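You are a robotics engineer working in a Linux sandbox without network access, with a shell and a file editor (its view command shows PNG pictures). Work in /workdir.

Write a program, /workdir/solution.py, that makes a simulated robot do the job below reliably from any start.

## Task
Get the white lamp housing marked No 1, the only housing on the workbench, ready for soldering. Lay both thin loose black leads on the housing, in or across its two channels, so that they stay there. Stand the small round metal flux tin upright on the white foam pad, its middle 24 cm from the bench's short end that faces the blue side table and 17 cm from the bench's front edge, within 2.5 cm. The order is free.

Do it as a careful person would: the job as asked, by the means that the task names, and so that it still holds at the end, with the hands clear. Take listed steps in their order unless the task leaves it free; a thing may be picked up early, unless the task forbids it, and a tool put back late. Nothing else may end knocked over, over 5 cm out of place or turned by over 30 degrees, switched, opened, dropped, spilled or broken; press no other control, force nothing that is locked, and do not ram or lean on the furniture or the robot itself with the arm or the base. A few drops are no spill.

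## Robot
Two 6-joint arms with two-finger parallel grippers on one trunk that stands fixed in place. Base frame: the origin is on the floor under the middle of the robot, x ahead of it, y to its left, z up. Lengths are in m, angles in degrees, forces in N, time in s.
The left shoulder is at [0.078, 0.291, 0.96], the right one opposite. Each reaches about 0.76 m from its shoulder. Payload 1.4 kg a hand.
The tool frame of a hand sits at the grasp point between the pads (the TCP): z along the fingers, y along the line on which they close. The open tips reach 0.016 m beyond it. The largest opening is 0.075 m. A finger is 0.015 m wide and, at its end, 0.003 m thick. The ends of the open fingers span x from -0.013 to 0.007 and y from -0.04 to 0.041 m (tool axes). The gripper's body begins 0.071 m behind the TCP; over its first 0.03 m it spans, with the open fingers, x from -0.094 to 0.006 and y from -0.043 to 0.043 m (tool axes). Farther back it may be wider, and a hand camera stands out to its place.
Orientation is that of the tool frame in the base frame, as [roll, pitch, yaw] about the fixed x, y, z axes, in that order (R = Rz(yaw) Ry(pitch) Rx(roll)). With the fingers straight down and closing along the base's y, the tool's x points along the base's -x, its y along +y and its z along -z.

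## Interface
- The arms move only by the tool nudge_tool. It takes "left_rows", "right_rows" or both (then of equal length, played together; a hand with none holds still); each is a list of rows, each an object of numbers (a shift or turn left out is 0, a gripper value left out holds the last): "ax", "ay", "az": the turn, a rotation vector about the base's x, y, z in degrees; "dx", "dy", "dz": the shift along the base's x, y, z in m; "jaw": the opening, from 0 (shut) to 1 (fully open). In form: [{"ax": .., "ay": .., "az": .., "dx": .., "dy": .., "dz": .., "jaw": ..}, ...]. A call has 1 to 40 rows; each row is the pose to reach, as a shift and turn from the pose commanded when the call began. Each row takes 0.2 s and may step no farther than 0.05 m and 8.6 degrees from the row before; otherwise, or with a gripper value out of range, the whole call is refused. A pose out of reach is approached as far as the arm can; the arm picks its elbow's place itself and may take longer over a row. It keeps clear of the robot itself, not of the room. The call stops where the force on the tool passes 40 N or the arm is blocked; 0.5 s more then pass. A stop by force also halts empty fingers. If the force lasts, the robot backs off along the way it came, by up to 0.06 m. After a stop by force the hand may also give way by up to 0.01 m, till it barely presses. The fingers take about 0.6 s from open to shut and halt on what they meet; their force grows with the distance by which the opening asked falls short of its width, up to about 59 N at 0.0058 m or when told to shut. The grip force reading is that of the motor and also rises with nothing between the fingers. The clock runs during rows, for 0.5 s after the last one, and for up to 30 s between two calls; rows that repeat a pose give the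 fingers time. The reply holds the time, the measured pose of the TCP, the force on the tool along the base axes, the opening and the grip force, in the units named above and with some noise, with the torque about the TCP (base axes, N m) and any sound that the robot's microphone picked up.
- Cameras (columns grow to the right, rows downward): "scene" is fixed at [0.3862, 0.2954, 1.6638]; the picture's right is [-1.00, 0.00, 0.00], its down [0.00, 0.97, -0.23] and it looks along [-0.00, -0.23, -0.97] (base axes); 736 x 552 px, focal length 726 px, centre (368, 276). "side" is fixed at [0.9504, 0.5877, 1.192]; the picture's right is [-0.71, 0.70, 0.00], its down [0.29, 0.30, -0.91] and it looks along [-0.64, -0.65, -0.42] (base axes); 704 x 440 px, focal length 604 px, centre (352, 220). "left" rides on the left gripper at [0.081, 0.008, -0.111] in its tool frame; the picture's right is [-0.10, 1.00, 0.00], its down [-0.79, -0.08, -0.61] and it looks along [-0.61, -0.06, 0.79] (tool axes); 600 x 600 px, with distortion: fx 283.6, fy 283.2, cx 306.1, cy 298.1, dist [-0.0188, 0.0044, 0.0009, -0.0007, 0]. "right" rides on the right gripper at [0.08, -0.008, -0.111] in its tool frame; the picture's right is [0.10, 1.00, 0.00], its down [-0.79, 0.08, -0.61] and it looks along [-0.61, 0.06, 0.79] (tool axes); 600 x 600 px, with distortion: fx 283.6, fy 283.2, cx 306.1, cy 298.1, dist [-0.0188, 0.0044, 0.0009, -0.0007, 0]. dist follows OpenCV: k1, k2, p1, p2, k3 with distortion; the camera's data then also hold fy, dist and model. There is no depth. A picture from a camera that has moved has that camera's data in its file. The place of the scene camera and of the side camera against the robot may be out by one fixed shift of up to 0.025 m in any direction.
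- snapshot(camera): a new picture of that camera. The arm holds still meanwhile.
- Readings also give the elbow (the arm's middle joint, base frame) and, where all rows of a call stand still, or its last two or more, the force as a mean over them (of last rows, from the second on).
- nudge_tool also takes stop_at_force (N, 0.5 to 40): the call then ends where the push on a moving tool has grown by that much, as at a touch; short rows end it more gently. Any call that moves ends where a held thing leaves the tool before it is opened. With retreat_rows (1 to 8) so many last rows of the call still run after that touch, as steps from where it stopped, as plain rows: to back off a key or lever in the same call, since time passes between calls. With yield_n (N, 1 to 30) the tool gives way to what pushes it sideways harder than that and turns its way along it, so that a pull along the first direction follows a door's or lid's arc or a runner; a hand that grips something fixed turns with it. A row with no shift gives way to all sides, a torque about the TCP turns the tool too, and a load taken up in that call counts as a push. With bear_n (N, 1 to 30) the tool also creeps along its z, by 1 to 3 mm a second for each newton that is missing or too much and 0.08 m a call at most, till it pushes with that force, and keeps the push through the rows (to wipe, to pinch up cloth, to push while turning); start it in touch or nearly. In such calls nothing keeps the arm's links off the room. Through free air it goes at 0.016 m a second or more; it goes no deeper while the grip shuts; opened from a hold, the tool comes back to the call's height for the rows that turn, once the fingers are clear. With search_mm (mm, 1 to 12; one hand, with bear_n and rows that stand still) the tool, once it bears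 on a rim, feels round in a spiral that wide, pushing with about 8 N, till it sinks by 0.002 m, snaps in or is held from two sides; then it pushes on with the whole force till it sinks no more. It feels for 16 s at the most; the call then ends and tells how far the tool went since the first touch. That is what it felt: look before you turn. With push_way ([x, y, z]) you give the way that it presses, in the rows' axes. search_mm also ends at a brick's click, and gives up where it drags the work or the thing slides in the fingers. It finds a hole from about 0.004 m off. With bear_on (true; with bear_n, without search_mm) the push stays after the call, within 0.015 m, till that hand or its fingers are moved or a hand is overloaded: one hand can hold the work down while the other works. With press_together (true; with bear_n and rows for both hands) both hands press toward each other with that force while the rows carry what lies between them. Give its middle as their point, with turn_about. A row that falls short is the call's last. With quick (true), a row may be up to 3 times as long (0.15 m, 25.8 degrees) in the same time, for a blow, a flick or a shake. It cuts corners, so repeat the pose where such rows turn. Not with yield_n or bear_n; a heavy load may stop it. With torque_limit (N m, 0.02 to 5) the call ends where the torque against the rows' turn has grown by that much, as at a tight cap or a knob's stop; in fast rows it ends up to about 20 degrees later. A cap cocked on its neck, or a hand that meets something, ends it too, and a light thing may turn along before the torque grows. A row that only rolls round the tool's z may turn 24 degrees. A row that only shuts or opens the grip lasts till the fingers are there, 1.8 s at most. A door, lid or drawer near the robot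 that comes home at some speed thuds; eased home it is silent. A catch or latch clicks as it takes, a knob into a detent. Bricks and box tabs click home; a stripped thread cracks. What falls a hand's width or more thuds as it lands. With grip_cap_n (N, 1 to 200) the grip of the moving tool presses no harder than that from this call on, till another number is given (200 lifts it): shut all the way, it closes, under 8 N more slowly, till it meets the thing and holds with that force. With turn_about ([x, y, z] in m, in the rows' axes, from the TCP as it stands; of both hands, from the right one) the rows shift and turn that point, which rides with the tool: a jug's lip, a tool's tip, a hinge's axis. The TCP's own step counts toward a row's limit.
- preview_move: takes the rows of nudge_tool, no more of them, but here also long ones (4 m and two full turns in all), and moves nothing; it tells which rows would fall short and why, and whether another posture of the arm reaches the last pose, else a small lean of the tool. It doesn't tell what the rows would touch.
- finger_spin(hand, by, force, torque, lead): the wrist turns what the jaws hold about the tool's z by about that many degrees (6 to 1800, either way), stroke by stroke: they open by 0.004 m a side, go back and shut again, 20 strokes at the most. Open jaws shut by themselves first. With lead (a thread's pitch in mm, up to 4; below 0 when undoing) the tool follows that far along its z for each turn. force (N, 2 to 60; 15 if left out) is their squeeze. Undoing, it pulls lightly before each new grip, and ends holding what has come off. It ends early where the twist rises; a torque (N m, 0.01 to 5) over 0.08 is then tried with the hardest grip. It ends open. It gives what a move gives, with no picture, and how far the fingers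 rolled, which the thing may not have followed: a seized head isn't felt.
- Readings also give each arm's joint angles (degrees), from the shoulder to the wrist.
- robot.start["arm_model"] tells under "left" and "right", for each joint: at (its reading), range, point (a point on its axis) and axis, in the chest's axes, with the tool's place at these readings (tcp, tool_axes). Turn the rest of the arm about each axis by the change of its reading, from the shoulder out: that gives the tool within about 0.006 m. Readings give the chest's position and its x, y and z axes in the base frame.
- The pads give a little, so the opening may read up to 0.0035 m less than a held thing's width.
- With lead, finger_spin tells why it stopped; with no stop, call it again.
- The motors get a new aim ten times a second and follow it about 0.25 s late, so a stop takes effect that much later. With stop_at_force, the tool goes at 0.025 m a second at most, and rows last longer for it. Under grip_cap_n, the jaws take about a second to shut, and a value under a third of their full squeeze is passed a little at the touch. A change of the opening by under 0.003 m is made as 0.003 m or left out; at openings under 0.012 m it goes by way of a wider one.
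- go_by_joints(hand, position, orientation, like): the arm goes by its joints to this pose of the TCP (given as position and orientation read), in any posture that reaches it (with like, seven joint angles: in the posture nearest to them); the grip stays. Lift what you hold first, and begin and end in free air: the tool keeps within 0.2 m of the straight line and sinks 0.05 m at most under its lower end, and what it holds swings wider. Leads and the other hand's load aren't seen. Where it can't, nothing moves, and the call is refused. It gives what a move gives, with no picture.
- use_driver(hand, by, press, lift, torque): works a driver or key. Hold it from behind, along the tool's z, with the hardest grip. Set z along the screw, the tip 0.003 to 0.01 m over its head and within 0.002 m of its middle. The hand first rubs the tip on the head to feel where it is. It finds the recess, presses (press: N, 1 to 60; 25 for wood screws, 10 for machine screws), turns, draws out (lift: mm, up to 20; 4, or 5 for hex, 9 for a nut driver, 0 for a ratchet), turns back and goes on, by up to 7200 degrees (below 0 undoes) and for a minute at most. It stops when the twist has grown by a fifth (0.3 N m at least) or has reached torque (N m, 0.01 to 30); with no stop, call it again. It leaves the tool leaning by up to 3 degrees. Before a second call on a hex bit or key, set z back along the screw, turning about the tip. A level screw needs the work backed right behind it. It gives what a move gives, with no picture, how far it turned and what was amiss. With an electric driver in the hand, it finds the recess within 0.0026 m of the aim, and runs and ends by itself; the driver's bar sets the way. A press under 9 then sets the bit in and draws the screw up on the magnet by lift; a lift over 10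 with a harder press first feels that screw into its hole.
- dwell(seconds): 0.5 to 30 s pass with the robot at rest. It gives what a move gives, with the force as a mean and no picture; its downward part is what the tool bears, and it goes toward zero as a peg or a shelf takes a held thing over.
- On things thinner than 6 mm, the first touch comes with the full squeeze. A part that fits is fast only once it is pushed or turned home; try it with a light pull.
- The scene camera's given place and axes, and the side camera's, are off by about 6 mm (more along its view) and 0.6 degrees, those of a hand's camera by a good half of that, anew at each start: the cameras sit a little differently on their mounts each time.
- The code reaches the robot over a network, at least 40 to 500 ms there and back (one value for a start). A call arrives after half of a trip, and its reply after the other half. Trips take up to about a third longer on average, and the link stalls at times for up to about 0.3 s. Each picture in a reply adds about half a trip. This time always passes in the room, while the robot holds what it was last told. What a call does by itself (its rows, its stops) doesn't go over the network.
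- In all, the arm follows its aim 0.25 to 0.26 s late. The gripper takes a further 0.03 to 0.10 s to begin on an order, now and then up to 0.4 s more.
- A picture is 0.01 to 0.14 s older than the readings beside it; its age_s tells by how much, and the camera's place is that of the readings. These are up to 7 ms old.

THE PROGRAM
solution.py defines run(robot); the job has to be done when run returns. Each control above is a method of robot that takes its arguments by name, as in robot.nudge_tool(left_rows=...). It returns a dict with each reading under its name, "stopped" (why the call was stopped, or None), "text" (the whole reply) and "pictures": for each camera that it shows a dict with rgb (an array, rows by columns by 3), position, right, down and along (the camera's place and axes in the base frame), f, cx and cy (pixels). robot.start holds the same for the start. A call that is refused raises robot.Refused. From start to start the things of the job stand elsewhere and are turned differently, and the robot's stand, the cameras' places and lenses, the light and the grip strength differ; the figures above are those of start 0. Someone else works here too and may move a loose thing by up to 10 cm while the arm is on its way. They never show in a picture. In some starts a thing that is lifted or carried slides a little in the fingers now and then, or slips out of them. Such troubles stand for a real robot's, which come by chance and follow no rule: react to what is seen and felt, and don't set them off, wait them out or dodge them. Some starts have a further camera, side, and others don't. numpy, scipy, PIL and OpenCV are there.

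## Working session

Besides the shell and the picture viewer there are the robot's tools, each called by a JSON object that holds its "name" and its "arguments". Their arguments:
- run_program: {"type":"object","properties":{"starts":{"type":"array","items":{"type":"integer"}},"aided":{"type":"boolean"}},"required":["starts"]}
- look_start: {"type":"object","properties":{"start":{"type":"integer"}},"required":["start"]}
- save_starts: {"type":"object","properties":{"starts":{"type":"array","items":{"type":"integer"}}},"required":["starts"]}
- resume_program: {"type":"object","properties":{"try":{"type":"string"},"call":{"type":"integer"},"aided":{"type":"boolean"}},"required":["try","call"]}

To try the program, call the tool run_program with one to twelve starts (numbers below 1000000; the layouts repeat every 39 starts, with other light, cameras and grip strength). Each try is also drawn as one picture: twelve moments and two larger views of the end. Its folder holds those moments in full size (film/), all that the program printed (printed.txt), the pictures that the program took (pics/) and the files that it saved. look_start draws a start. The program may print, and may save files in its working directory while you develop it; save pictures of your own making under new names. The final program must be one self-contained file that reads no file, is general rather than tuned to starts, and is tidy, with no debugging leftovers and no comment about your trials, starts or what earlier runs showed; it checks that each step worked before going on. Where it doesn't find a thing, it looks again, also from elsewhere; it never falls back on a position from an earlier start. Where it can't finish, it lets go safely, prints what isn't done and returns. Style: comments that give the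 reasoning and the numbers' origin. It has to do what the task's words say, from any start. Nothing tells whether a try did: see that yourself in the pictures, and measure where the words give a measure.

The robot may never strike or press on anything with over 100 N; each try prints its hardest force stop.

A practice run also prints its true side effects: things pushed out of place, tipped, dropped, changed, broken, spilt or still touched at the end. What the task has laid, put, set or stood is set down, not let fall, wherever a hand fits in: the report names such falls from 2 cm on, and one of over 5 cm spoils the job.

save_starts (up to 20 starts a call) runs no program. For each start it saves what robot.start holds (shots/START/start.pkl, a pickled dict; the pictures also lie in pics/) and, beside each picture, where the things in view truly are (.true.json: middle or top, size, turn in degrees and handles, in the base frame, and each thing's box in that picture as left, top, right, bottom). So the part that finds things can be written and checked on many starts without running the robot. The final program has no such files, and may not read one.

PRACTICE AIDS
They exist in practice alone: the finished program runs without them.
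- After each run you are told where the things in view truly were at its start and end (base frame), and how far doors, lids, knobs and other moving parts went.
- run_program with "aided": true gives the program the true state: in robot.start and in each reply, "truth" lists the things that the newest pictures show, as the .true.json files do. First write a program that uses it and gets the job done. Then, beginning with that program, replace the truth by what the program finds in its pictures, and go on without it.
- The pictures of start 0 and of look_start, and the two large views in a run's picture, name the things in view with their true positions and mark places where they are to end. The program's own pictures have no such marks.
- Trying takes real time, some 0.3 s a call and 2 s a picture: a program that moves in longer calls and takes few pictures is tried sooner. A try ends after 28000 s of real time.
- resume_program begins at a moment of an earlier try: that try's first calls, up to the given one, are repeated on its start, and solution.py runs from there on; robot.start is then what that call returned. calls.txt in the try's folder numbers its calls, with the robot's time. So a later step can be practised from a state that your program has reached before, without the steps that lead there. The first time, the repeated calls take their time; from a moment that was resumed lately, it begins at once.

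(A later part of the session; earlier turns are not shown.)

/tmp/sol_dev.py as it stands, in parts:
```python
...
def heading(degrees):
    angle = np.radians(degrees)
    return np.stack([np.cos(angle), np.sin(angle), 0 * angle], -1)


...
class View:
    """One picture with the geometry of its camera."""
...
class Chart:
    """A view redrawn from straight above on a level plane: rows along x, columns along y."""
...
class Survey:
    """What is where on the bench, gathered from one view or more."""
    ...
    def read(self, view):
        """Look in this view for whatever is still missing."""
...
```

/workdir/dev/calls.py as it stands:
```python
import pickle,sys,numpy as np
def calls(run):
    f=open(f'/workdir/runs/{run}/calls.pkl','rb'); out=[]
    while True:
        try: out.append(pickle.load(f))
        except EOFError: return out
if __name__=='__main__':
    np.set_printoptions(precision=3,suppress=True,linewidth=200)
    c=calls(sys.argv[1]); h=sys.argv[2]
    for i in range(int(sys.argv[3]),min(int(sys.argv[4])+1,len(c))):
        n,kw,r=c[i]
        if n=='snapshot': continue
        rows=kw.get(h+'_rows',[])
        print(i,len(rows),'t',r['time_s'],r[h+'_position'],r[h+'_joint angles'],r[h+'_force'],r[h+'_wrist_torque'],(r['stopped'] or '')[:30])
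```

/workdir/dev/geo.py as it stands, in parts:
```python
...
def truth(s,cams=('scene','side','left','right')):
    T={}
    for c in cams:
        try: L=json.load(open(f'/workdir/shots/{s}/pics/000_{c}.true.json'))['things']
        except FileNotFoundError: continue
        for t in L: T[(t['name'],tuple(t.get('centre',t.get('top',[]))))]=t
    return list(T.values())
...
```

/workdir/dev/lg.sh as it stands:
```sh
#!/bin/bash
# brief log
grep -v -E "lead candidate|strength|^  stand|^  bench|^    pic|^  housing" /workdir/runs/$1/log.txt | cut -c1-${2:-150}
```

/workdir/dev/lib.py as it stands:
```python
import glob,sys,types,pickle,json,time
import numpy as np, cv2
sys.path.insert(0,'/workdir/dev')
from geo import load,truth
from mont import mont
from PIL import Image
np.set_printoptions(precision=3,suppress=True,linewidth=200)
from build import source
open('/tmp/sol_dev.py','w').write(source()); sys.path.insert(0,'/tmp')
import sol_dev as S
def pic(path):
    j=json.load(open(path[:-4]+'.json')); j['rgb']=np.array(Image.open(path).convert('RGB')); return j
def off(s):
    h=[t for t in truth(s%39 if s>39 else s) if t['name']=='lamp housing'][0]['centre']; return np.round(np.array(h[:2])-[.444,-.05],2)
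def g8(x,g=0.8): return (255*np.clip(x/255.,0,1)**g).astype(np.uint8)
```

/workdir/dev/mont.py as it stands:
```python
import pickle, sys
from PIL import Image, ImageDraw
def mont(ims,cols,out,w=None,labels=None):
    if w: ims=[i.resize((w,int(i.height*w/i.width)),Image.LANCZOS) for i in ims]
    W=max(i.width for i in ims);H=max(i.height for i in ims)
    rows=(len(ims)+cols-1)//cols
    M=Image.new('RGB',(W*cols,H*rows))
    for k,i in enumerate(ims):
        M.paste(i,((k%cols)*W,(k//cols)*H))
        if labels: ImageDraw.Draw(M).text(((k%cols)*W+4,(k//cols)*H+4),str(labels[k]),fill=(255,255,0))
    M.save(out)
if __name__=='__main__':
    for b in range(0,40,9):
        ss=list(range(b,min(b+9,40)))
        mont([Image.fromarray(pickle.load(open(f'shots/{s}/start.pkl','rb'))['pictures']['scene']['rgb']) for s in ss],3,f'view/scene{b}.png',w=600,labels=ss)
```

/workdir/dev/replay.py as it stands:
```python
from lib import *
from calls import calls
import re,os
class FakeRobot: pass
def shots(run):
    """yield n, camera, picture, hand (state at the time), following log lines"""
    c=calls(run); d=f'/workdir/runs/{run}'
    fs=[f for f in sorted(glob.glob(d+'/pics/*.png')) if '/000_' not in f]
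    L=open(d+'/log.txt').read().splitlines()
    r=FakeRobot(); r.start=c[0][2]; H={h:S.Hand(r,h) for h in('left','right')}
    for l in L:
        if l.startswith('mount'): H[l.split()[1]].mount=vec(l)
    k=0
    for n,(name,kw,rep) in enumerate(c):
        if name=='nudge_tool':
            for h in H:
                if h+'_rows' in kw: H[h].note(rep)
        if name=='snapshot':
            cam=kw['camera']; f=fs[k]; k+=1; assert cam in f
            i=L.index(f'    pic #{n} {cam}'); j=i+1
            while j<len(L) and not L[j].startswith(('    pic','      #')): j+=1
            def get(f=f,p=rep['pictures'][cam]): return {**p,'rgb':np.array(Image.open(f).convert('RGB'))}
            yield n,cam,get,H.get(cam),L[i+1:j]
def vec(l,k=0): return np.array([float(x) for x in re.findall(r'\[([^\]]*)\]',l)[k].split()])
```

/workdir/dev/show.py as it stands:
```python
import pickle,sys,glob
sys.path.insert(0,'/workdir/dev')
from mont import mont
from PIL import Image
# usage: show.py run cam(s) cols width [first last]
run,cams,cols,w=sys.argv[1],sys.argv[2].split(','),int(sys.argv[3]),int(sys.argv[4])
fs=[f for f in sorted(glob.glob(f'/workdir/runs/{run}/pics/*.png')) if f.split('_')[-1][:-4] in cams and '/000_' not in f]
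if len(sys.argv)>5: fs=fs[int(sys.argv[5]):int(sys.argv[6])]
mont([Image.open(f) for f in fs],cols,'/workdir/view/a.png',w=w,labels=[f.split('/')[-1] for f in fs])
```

View /workdir/view/a.png

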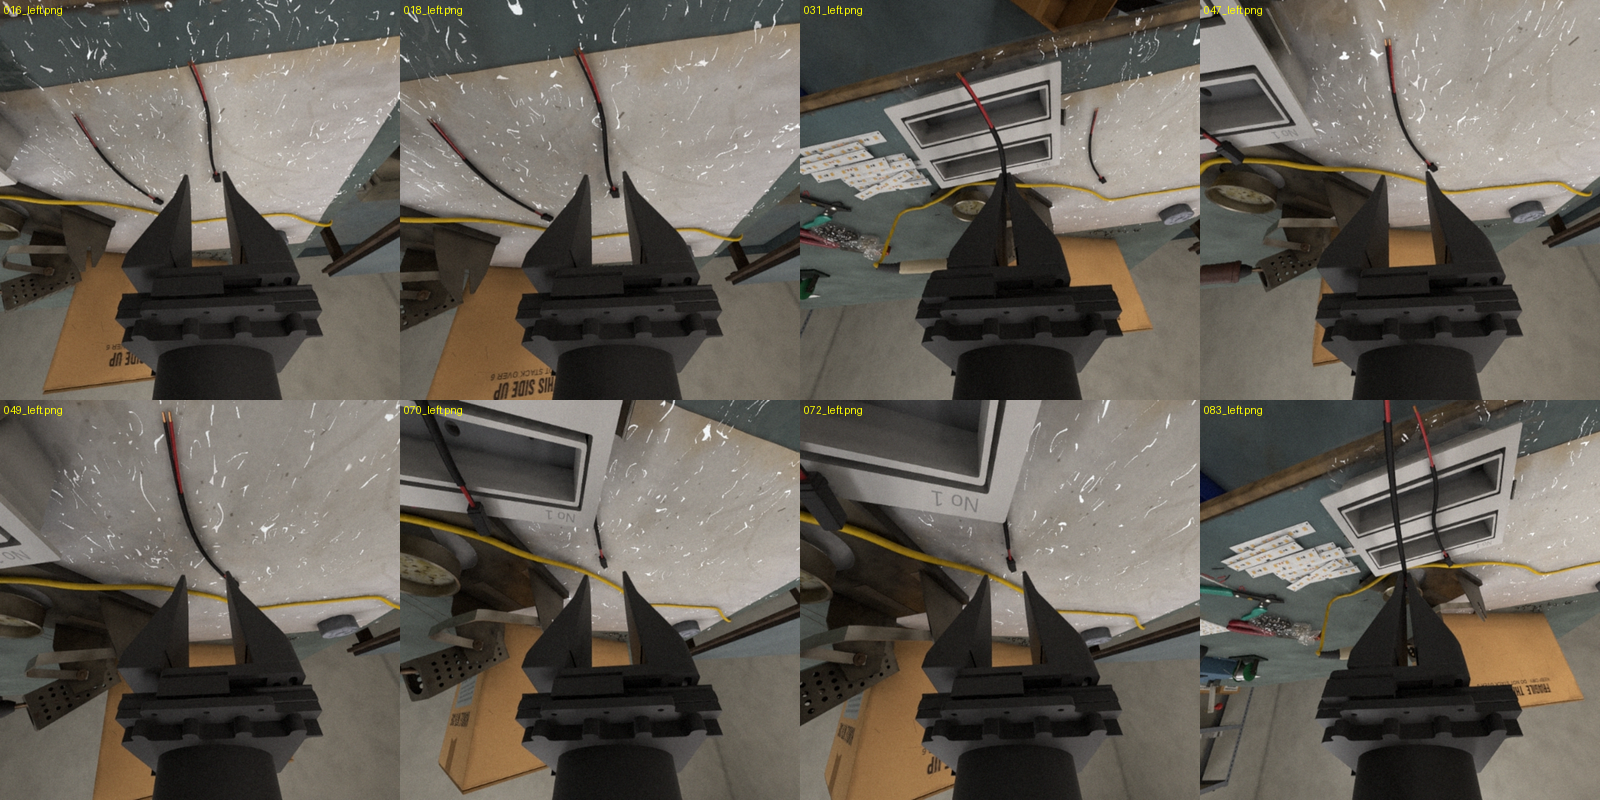

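```bash
cd /workdir && python3 - <<'E'
import sys; sys.path.insert(0,'dev')
from replay import *
print([ (t['name'],t.get('size')) for t in truth(0) if 'lead' in t['name']], [ (t.get('size')) for t in truth(5) if 'lead' in t['name']])
print([t for t in truth(0) if 'lead' in t['name']][0])
ims=[]
for d in sorted(glob.glob('runs/016_*')):
    run=d.split('/')[-1]
    L=open(d+'/log.txt').read().splitlines(); sh=vec([l for l in L if l.startswith('shift')][0])
    last=[g for n,cam,g,h,l in shots(run) if cam=='scene'][-1]
    v=S.View(last(),sh); s=S.Survey(); s.read(v)
    c=S.Chart(v,S.HOUSING_Z+0.004,[s.housing[:2]-0.11,s.housing[:2]+0.11],0.0006)
    im=g8(c.rgb,0.7).copy()
    for l in s.laid:
        for p in l[[0,-1]]: cv2.circle(im,tuple(np.int32((p-c.low)[::-1]/c.pitch)),5,(0,255,0),1)
    print(run,[(((l[[0,-1]]-s.housing[:2])@S.heading(s.housing[3]-90)[:2])*1000).round() for l in s.laid])
    ims.append(Image.fromarray(im))
mont(ims,4,'/workdir/view/a.png',w=366)
E
```

```text
[('connector lead', [0.125, 0.057, 0.016]), ('connector lead', [0.148, 0.022, 0.006])] [[0.125, 0.057, 0.016], [0.148, 0.022, 0.006]]
{'name': 'connector lead', 'centre': [0.565, 0.125, 0.767], 'size': [0.125, 0.057, 0.016], 'yaw': 47.0, 'tilt': 0, 'foot_top_z': [0.761, 0.773]}
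016_start100 [array([ 64., -79.]), array([ 57., -65.])]
016_start101 [array([ 57., -56.]), array([ 48., -52.])]
016_start102 [array([ 63., -75.]), array([ 54., -73.])]
016_start103 [array([ 57., -51.]), array([ 61., -47.])]
016_start104 [array([ 70., -58.]), array([ 53., -47.])]
016_start105 [array([ 56., -46.]), array([ 20., -78.])]
016_start106 [array([ 48., -87.]), array([ 53., -52.])]
016_start107 [array([ 58., -47.]), array([ 59., -53.])]
016_start108 [array([ 59., -78.]), array([ 57., -62.])]
016_start109 [array([ 74., -66.]), array([ 56., -64.])]
016_start17 [array([ 90., -51.]), array([ 48., -62.])]
016_start28 [array([ 60., -48.]), array([ 45., -49.])]
```

View /workdir/view/a.png

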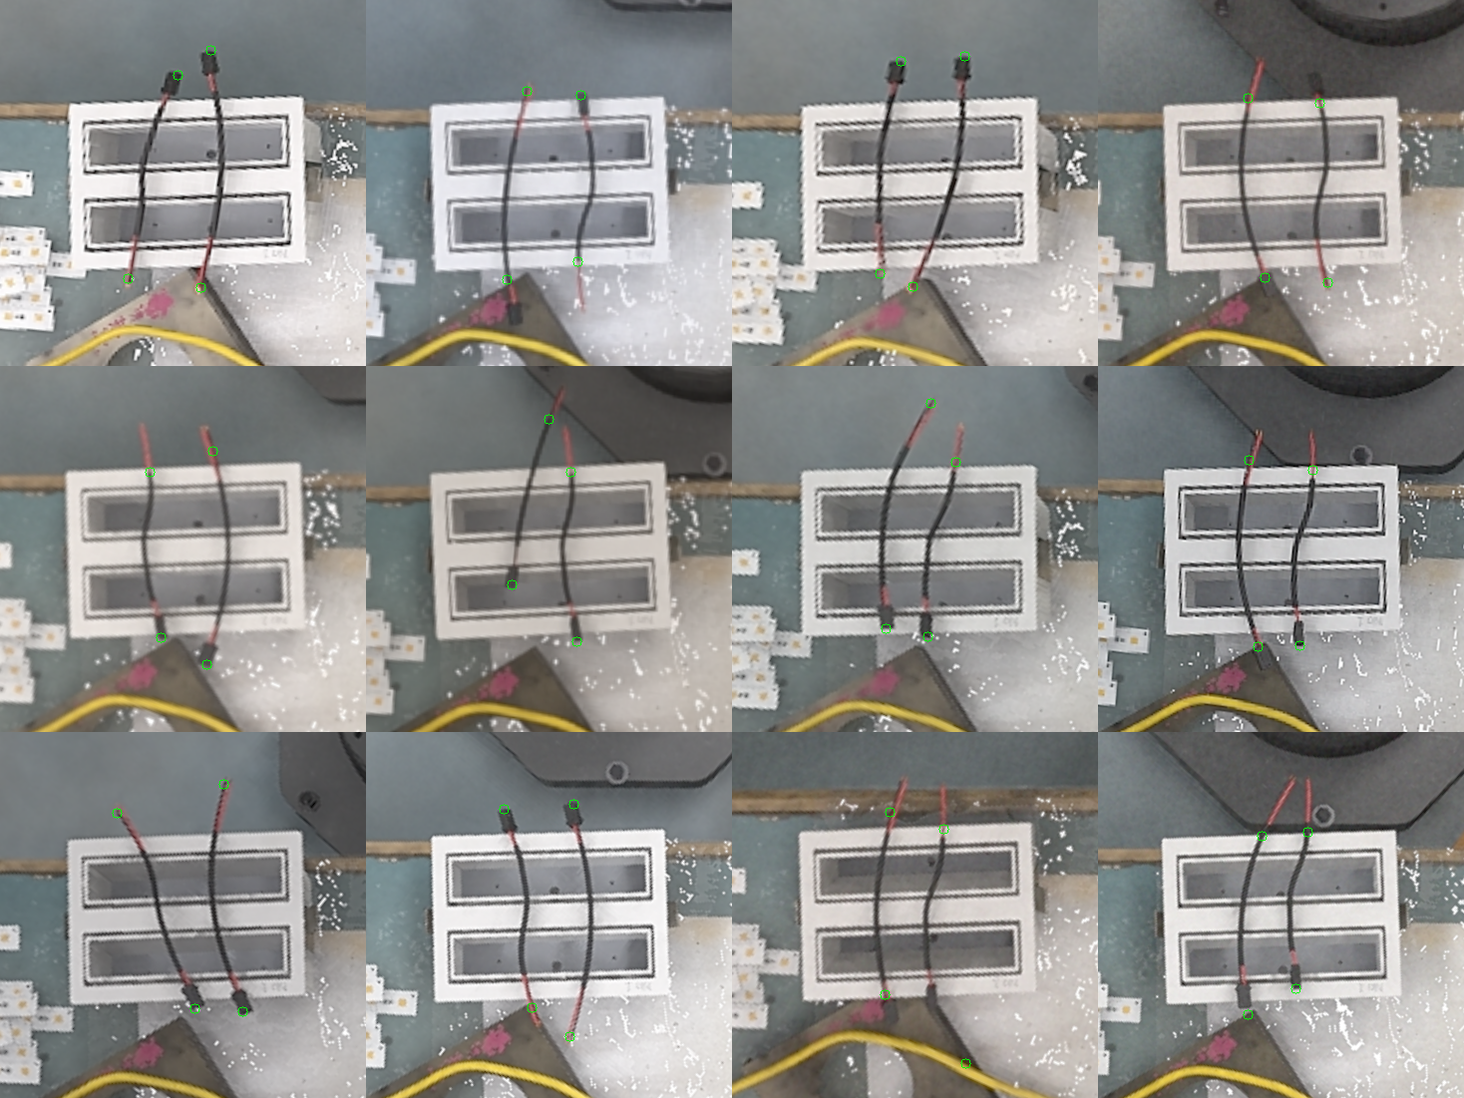

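```bash
cd /workdir && grep -v -E "lead candidate|strength|^  stand|^  bench|tin cand|miss|^    pic" runs/016_start28/log.txt | cut -c1-150 | grep -B9 -A1 SETBACK; grep -h "^shift\|offset" runs/016_start28/log.txt;  dev/lg.sh 016_start104 200 | grep -v miss | grep -B5 SETBACK; grep -h "^survey" runs/016_start104/log.txt | cut -c110-; grep -h offset runs/016_*/log.txt | tr -d '\n'; python3 dev/show.py 016_start28 left 4 400 5 13
```

```text
      #32 t57 l [0.2183 0.5393 1.0009] aim [-0.001 -0.002 0.] F [2. 2. 1.] op 0.0155 
  housing [0.4336 -0.068 0.8106 91.9939 0. 0.] 0.1589 0.6901
survey housing [0.4337 -0.068 0.811 91.9939 0. 0.] tin [0.5729 -0.1277 0.795] goal [0.5526 0.1471] loose ([0.6357 0.1608]) laid ([0.4308 -0.06])
lead plan 3.589 left [0.6133 0.1338 0.762] (23, 31) 0.0305
 travel left to [0.6133 0.1338 0.827] heights [1. 0.98 0.96 0.93 0.9 0.87 0.85]
      #34 t66 l [0.6134 0.1331 0.8253] aim [0.001 -0.001 0.008] F [15. -6. -0.] op 0.0307 
  track 0.02 -0.012 -4 seen 1 cover 1
      #36 t68 l [0.6429 0.14 0.7912] aim [-0.006 0.002 -0.011] F [-12. 4. 1.] op 0.0307 
  track 0 -0.012 10 seen 1 cover 0.3089
SETBACK the lead isn't where it was
      #38 t69 l [0.6415 0.1407 0.7862] aim [0.001 -0.001 0.005] F [-3. 1. -0.] op 0.0307 
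--
      #51 t92 l [0.6501 0.1403 0.7721] aim [-0.013 0.006 -0.029] F [6. -4. 5.] op 0.0025 
  gripped 0.0025
      #52 t93 l [0.6549 0.142 0.7998] aim [-0.002 -0.001 0.003] F [6. -2. -1.] op 0.0025 
      #53 t95 l [0.6559 0.1411 0.8529] aim [0. 0.001 0.009] F [14. -6. -0.] op 0.0025 
place plan [0.3994 -0.0909 0.811] (-8, 38)
 travel left to [0.3994 -0.0909 0.866] heights [0.85 0.86 0.86 0.86 0.87 0.86 0.87]
      #54 t100 l [0.3995 -0.0913 0.8684] aim [-0.002 -0.001 0.002] F [3. -5. -0.] op 0.0025 
  housing [0.404 -0.0842 0.8455 95.139 -3.9519 1.7369] 0.1087 0.4469
  offset [-0.029 -0.0146 0.0352]
SETBACK the housing isn't where it was
 travel left to [0.644 0.1478 0.7972] heights [0.87 0.86 0.86 0.85 0.83 0.82 0.81 0.8]
shift [0.0018 -0.0116 0.0116] seen [0.434 -0.0679 0.8226]
  offset [0.0019 -0.0007 0.0086]
  offset [-0.029 -0.0146 0.0352]
  offset [-0.0001 -0.0016 0.0105]
      #22 t40 l [0.5248 0.2629 0.7791] aim [0.002 0. 0.007] F [-6. 0. -1.] op 0.0027 
      #23 t41 l [0.5256 0.2627 0.8516] aim [0.002 0.001 0.008] F [-1. -0. -3.] op 0.0027 
place plan [0.4389 -0.0312 0.811] (1, 17)
 travel left to [0.4389 -0.0312 0.866] heights [0.85 0.85 0.86 0.86 0.86 0.86 0.87]
      #24 t43 l [0.5179 0.2005 0.8541] aim [-0.08 -0.232 0.007] F [-0. 0. -0.] op 0 stopped in row 5 (left hand): the held thing left the tool; the commanded pose is now the measured one
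SETBACK the thing slipped from the fingers
.5355 0.2613], [0.5936 0.1286]) laid ()
.531 0.1905], [0.5934 0.1281]) laid ()
.6079 0.128]) laid ([0.4461 -0.0235])
laid ([0.4461 -0.0234], [0.4439 -0.0658])
aid ([0.446 -0.0234], [0.4439 -0.0658])
  offset [0.0032 0.0005 -0.0002]  offset [0.0002 0.0004 0.0008]  offset [-0.0011 -0.0001 -0.007]  offset [0.0027 0.0003 -0.0093]  offset [0.0013 0.0024 0.0007]  offset [0.0035 0.0014 0.0012]  offset [0.0009 0.0002 -0.0005]  offset [0.0001 -0.0014 -0.0007]  offset [0.0016 0.001 -0.0035]  offset [0.0019 0.002 -0.0019]  offset [0.0015 -0.0004 0.0031]  offset [0.001 0.0014 0.0054]  offset [0.0019 -0.0017 0.0079]  offset [-0.0011 -0.0024 0.0108]  offset [0.0021 0.0014 -0.0003]  offset [0.0004 -0.0007 -0.0002]  offset [0. 0.0006 -0.0015]  offset [0.0031 0.0005 -0.0015]  offset [0.0019 0.0005 -0.0018]  offset [-0.0004 -0.0005 -0.0021]  offset [0.001 -0.0023 0.0036]  offset [0.0002 -0.0025 0.0053]  offset [0.0019 -0.0007 0.0086]  offset [-0.029 -0.0146 0.0352]  offset [-0.0001 -0.0016 0.0105]
```

View /workdir/view/a.png

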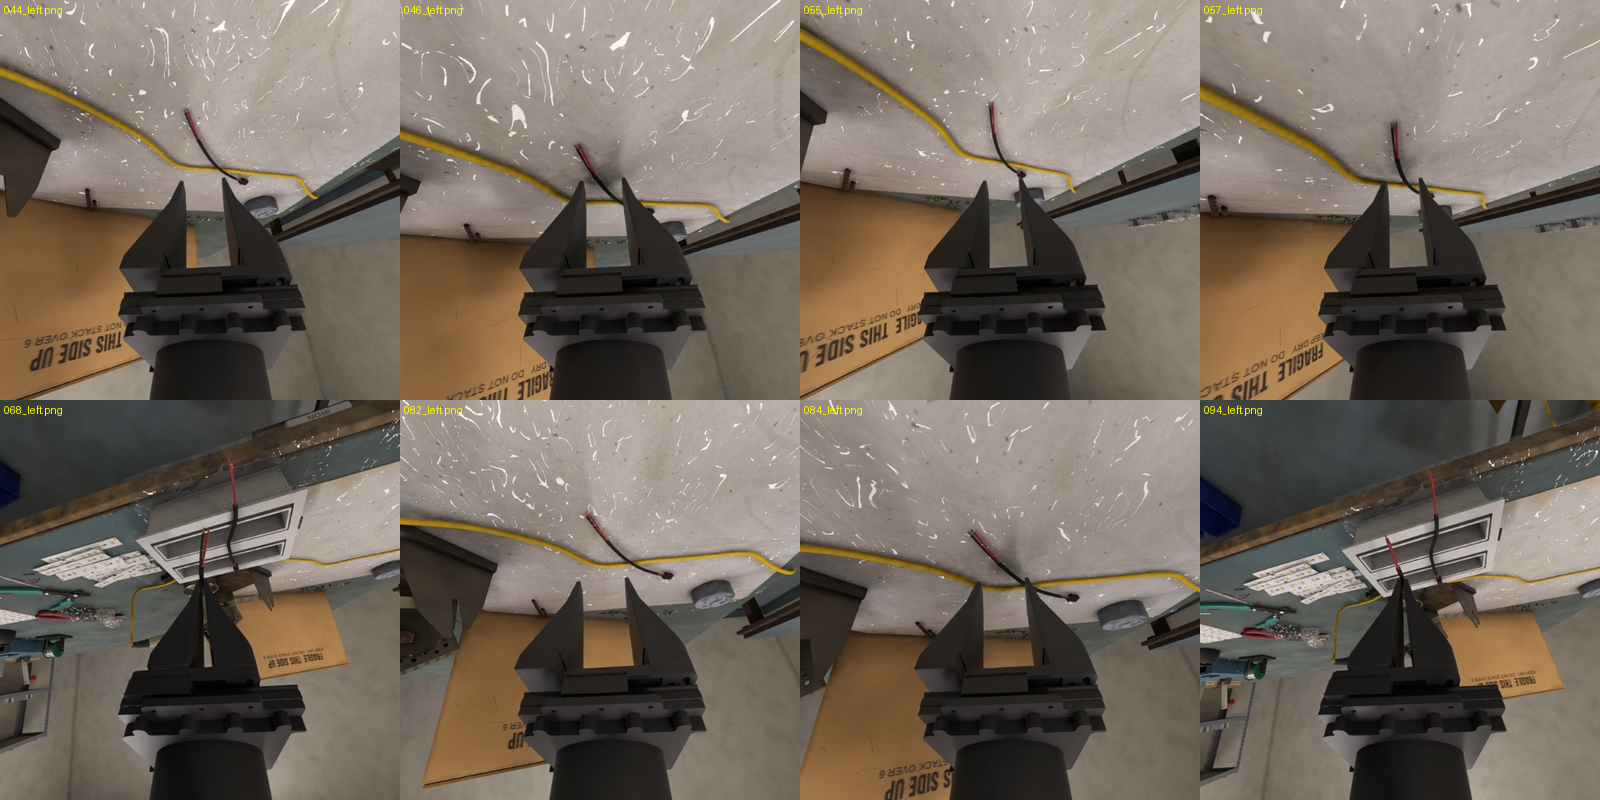

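```bash
cd /workdir && python3 - <<'E'
import sys; sys.path.insert(0,'dev')
from replay import *
for d in sorted(glob.glob('runs/016_*')+glob.glob('runs/012_*')):
    L=open(d+'/log.txt').read().splitlines()
    sl=[l for l in L if l.startswith('shift')]
    z=vec(sl[0],1)[2]-0.811
    t=[];hv=[]
    for i,l in enumerate(L):
        if l.startswith('  gripped') and L[i-2].startswith('      #') and ' l [' in L[i-2]:
            p=vec(L[i-2]); 
            if p[2]<0.79: t.append('%.2f:%.0f'%(np.hypot(p[0]-.078,p[1]-.291),1000*(p[2]-0.762)))
        if l.startswith('  housing') and L[i-1].endswith('left'): hv.append('%.2f(%.0f,%.0f)'%(float(l.split()[-1]),*vec(l)[4:]))
    print(d[5:],'look z %.0f'%(1000*z),'touch',*t,'| fits',*hv[:5])
E
```

```text
012_start17 look z 10 touch 0.48:2 0.53:2 0.53:2 0.52:3 0.54:5 0.59:6 0.48:2 | fits 0.64(-2,-5) 0.61(-3,-5) 0.47(-5,-5) 0.57(-4,-6)
012_start21 look z 3 touch 0.46:0 0.54:1 | fits 0.74(1,-5) 0.75(1,-5) 0.73(0,-5)
012_start28 look z 12 touch 0.47:5 0.56:9 | fits 0.68(-3,-7) 0.69(-3,-7) 0.15(13,2) 0.12(0,0) 0.14(0,0)
012_start49 look z 2 touch 0.47:1 0.53:1 | fits 0.50(-3,-2) 0.57(-3,-3) 0.57(-4,-3)
012_start54 look z -2 touch 0.46:-1 0.59:-3 | fits 0.60(2,-2) 0.65(1,-2) 0.59(0,-2)
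012_start58 look z 3 touch 0.37:-0 0.45:1 | fits 0.71(-0,-4) 0.70(-2,-4) 0.70(-2,-4)
012_start7 look z 3 touch 0.47:1 0.51:1 | fits 0.69(1,-5) 0.68(-1,-5) 0.66(-0,-4)
012_start77 look z -1 touch 0.52:-1 0.57:-0 | fits 0.63(2,-4) 0.62(1,-3) 0.61(1,-3)
016_start100 look z 2 touch 0.48:0 0.53:1 | fits 0.67(-2,-3) 0.66(-2,-3) 0.67(-3,-3)
016_start101 look z -8 touch 0.51:-5 0.56:-5 | fits 0.68(2,-1) 0.66(2,-1) 0.65(1,-1)
016_start102 look z 3 touch 0.49:2 0.59:4 | fits 0.62(-2,-4) 0.69(-3,-4) 0.59(-3,-4)
016_start103 look z -2 touch 0.39:-2 0.44:-2 | fits 0.68(1,-3) 0.66(-0,-2) 0.65(1,-2)
016_start104 look z -4 touch 0.45:-4 0.46:-4 0.56:-2 | fits 0.68(4,-2) 0.69(3,-3) 0.67(2,-3)
016_start105 look z 6 touch 0.44:1 0.52:4 0.53:4 | fits 0.68(-1,-4) 0.68(-2,-4) 0.65(-4,-3)
016_start106 look z 11 touch 0.48:5 0.59:10 | fits 0.69(-3,-6) 0.71(-3,-6) 0.60(-5,-6)
016_start107 look z 0 touch 0.45:-0 0.47:1 | fits 0.69(1,-4) 0.68(-1,-4) 0.67(1,-4)
016_start108 look z 1 touch 0.45:-0 0.53:-0 | fits 0.75(1,-2) 0.72(-1,-2) 0.73(-1,-2)
016_start109 look z -3 touch 0.46:-1 0.39:-2 | fits 0.66(2,-3) 0.65(1,-3) 0.64(2,-3)
016_start17 look z 9 touch 0.49:2 0.57:8 | fits 0.64(-2,-5) 0.60(-3,-5) 0.53(-4,-4)
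016_start28 look z 12 touch 0.48:7 0.58:10 0.59:10 | fits 0.68(-3,-7) 0.67(-3,-7) 0.45(-4,2) 0.61(-4,-6)
```

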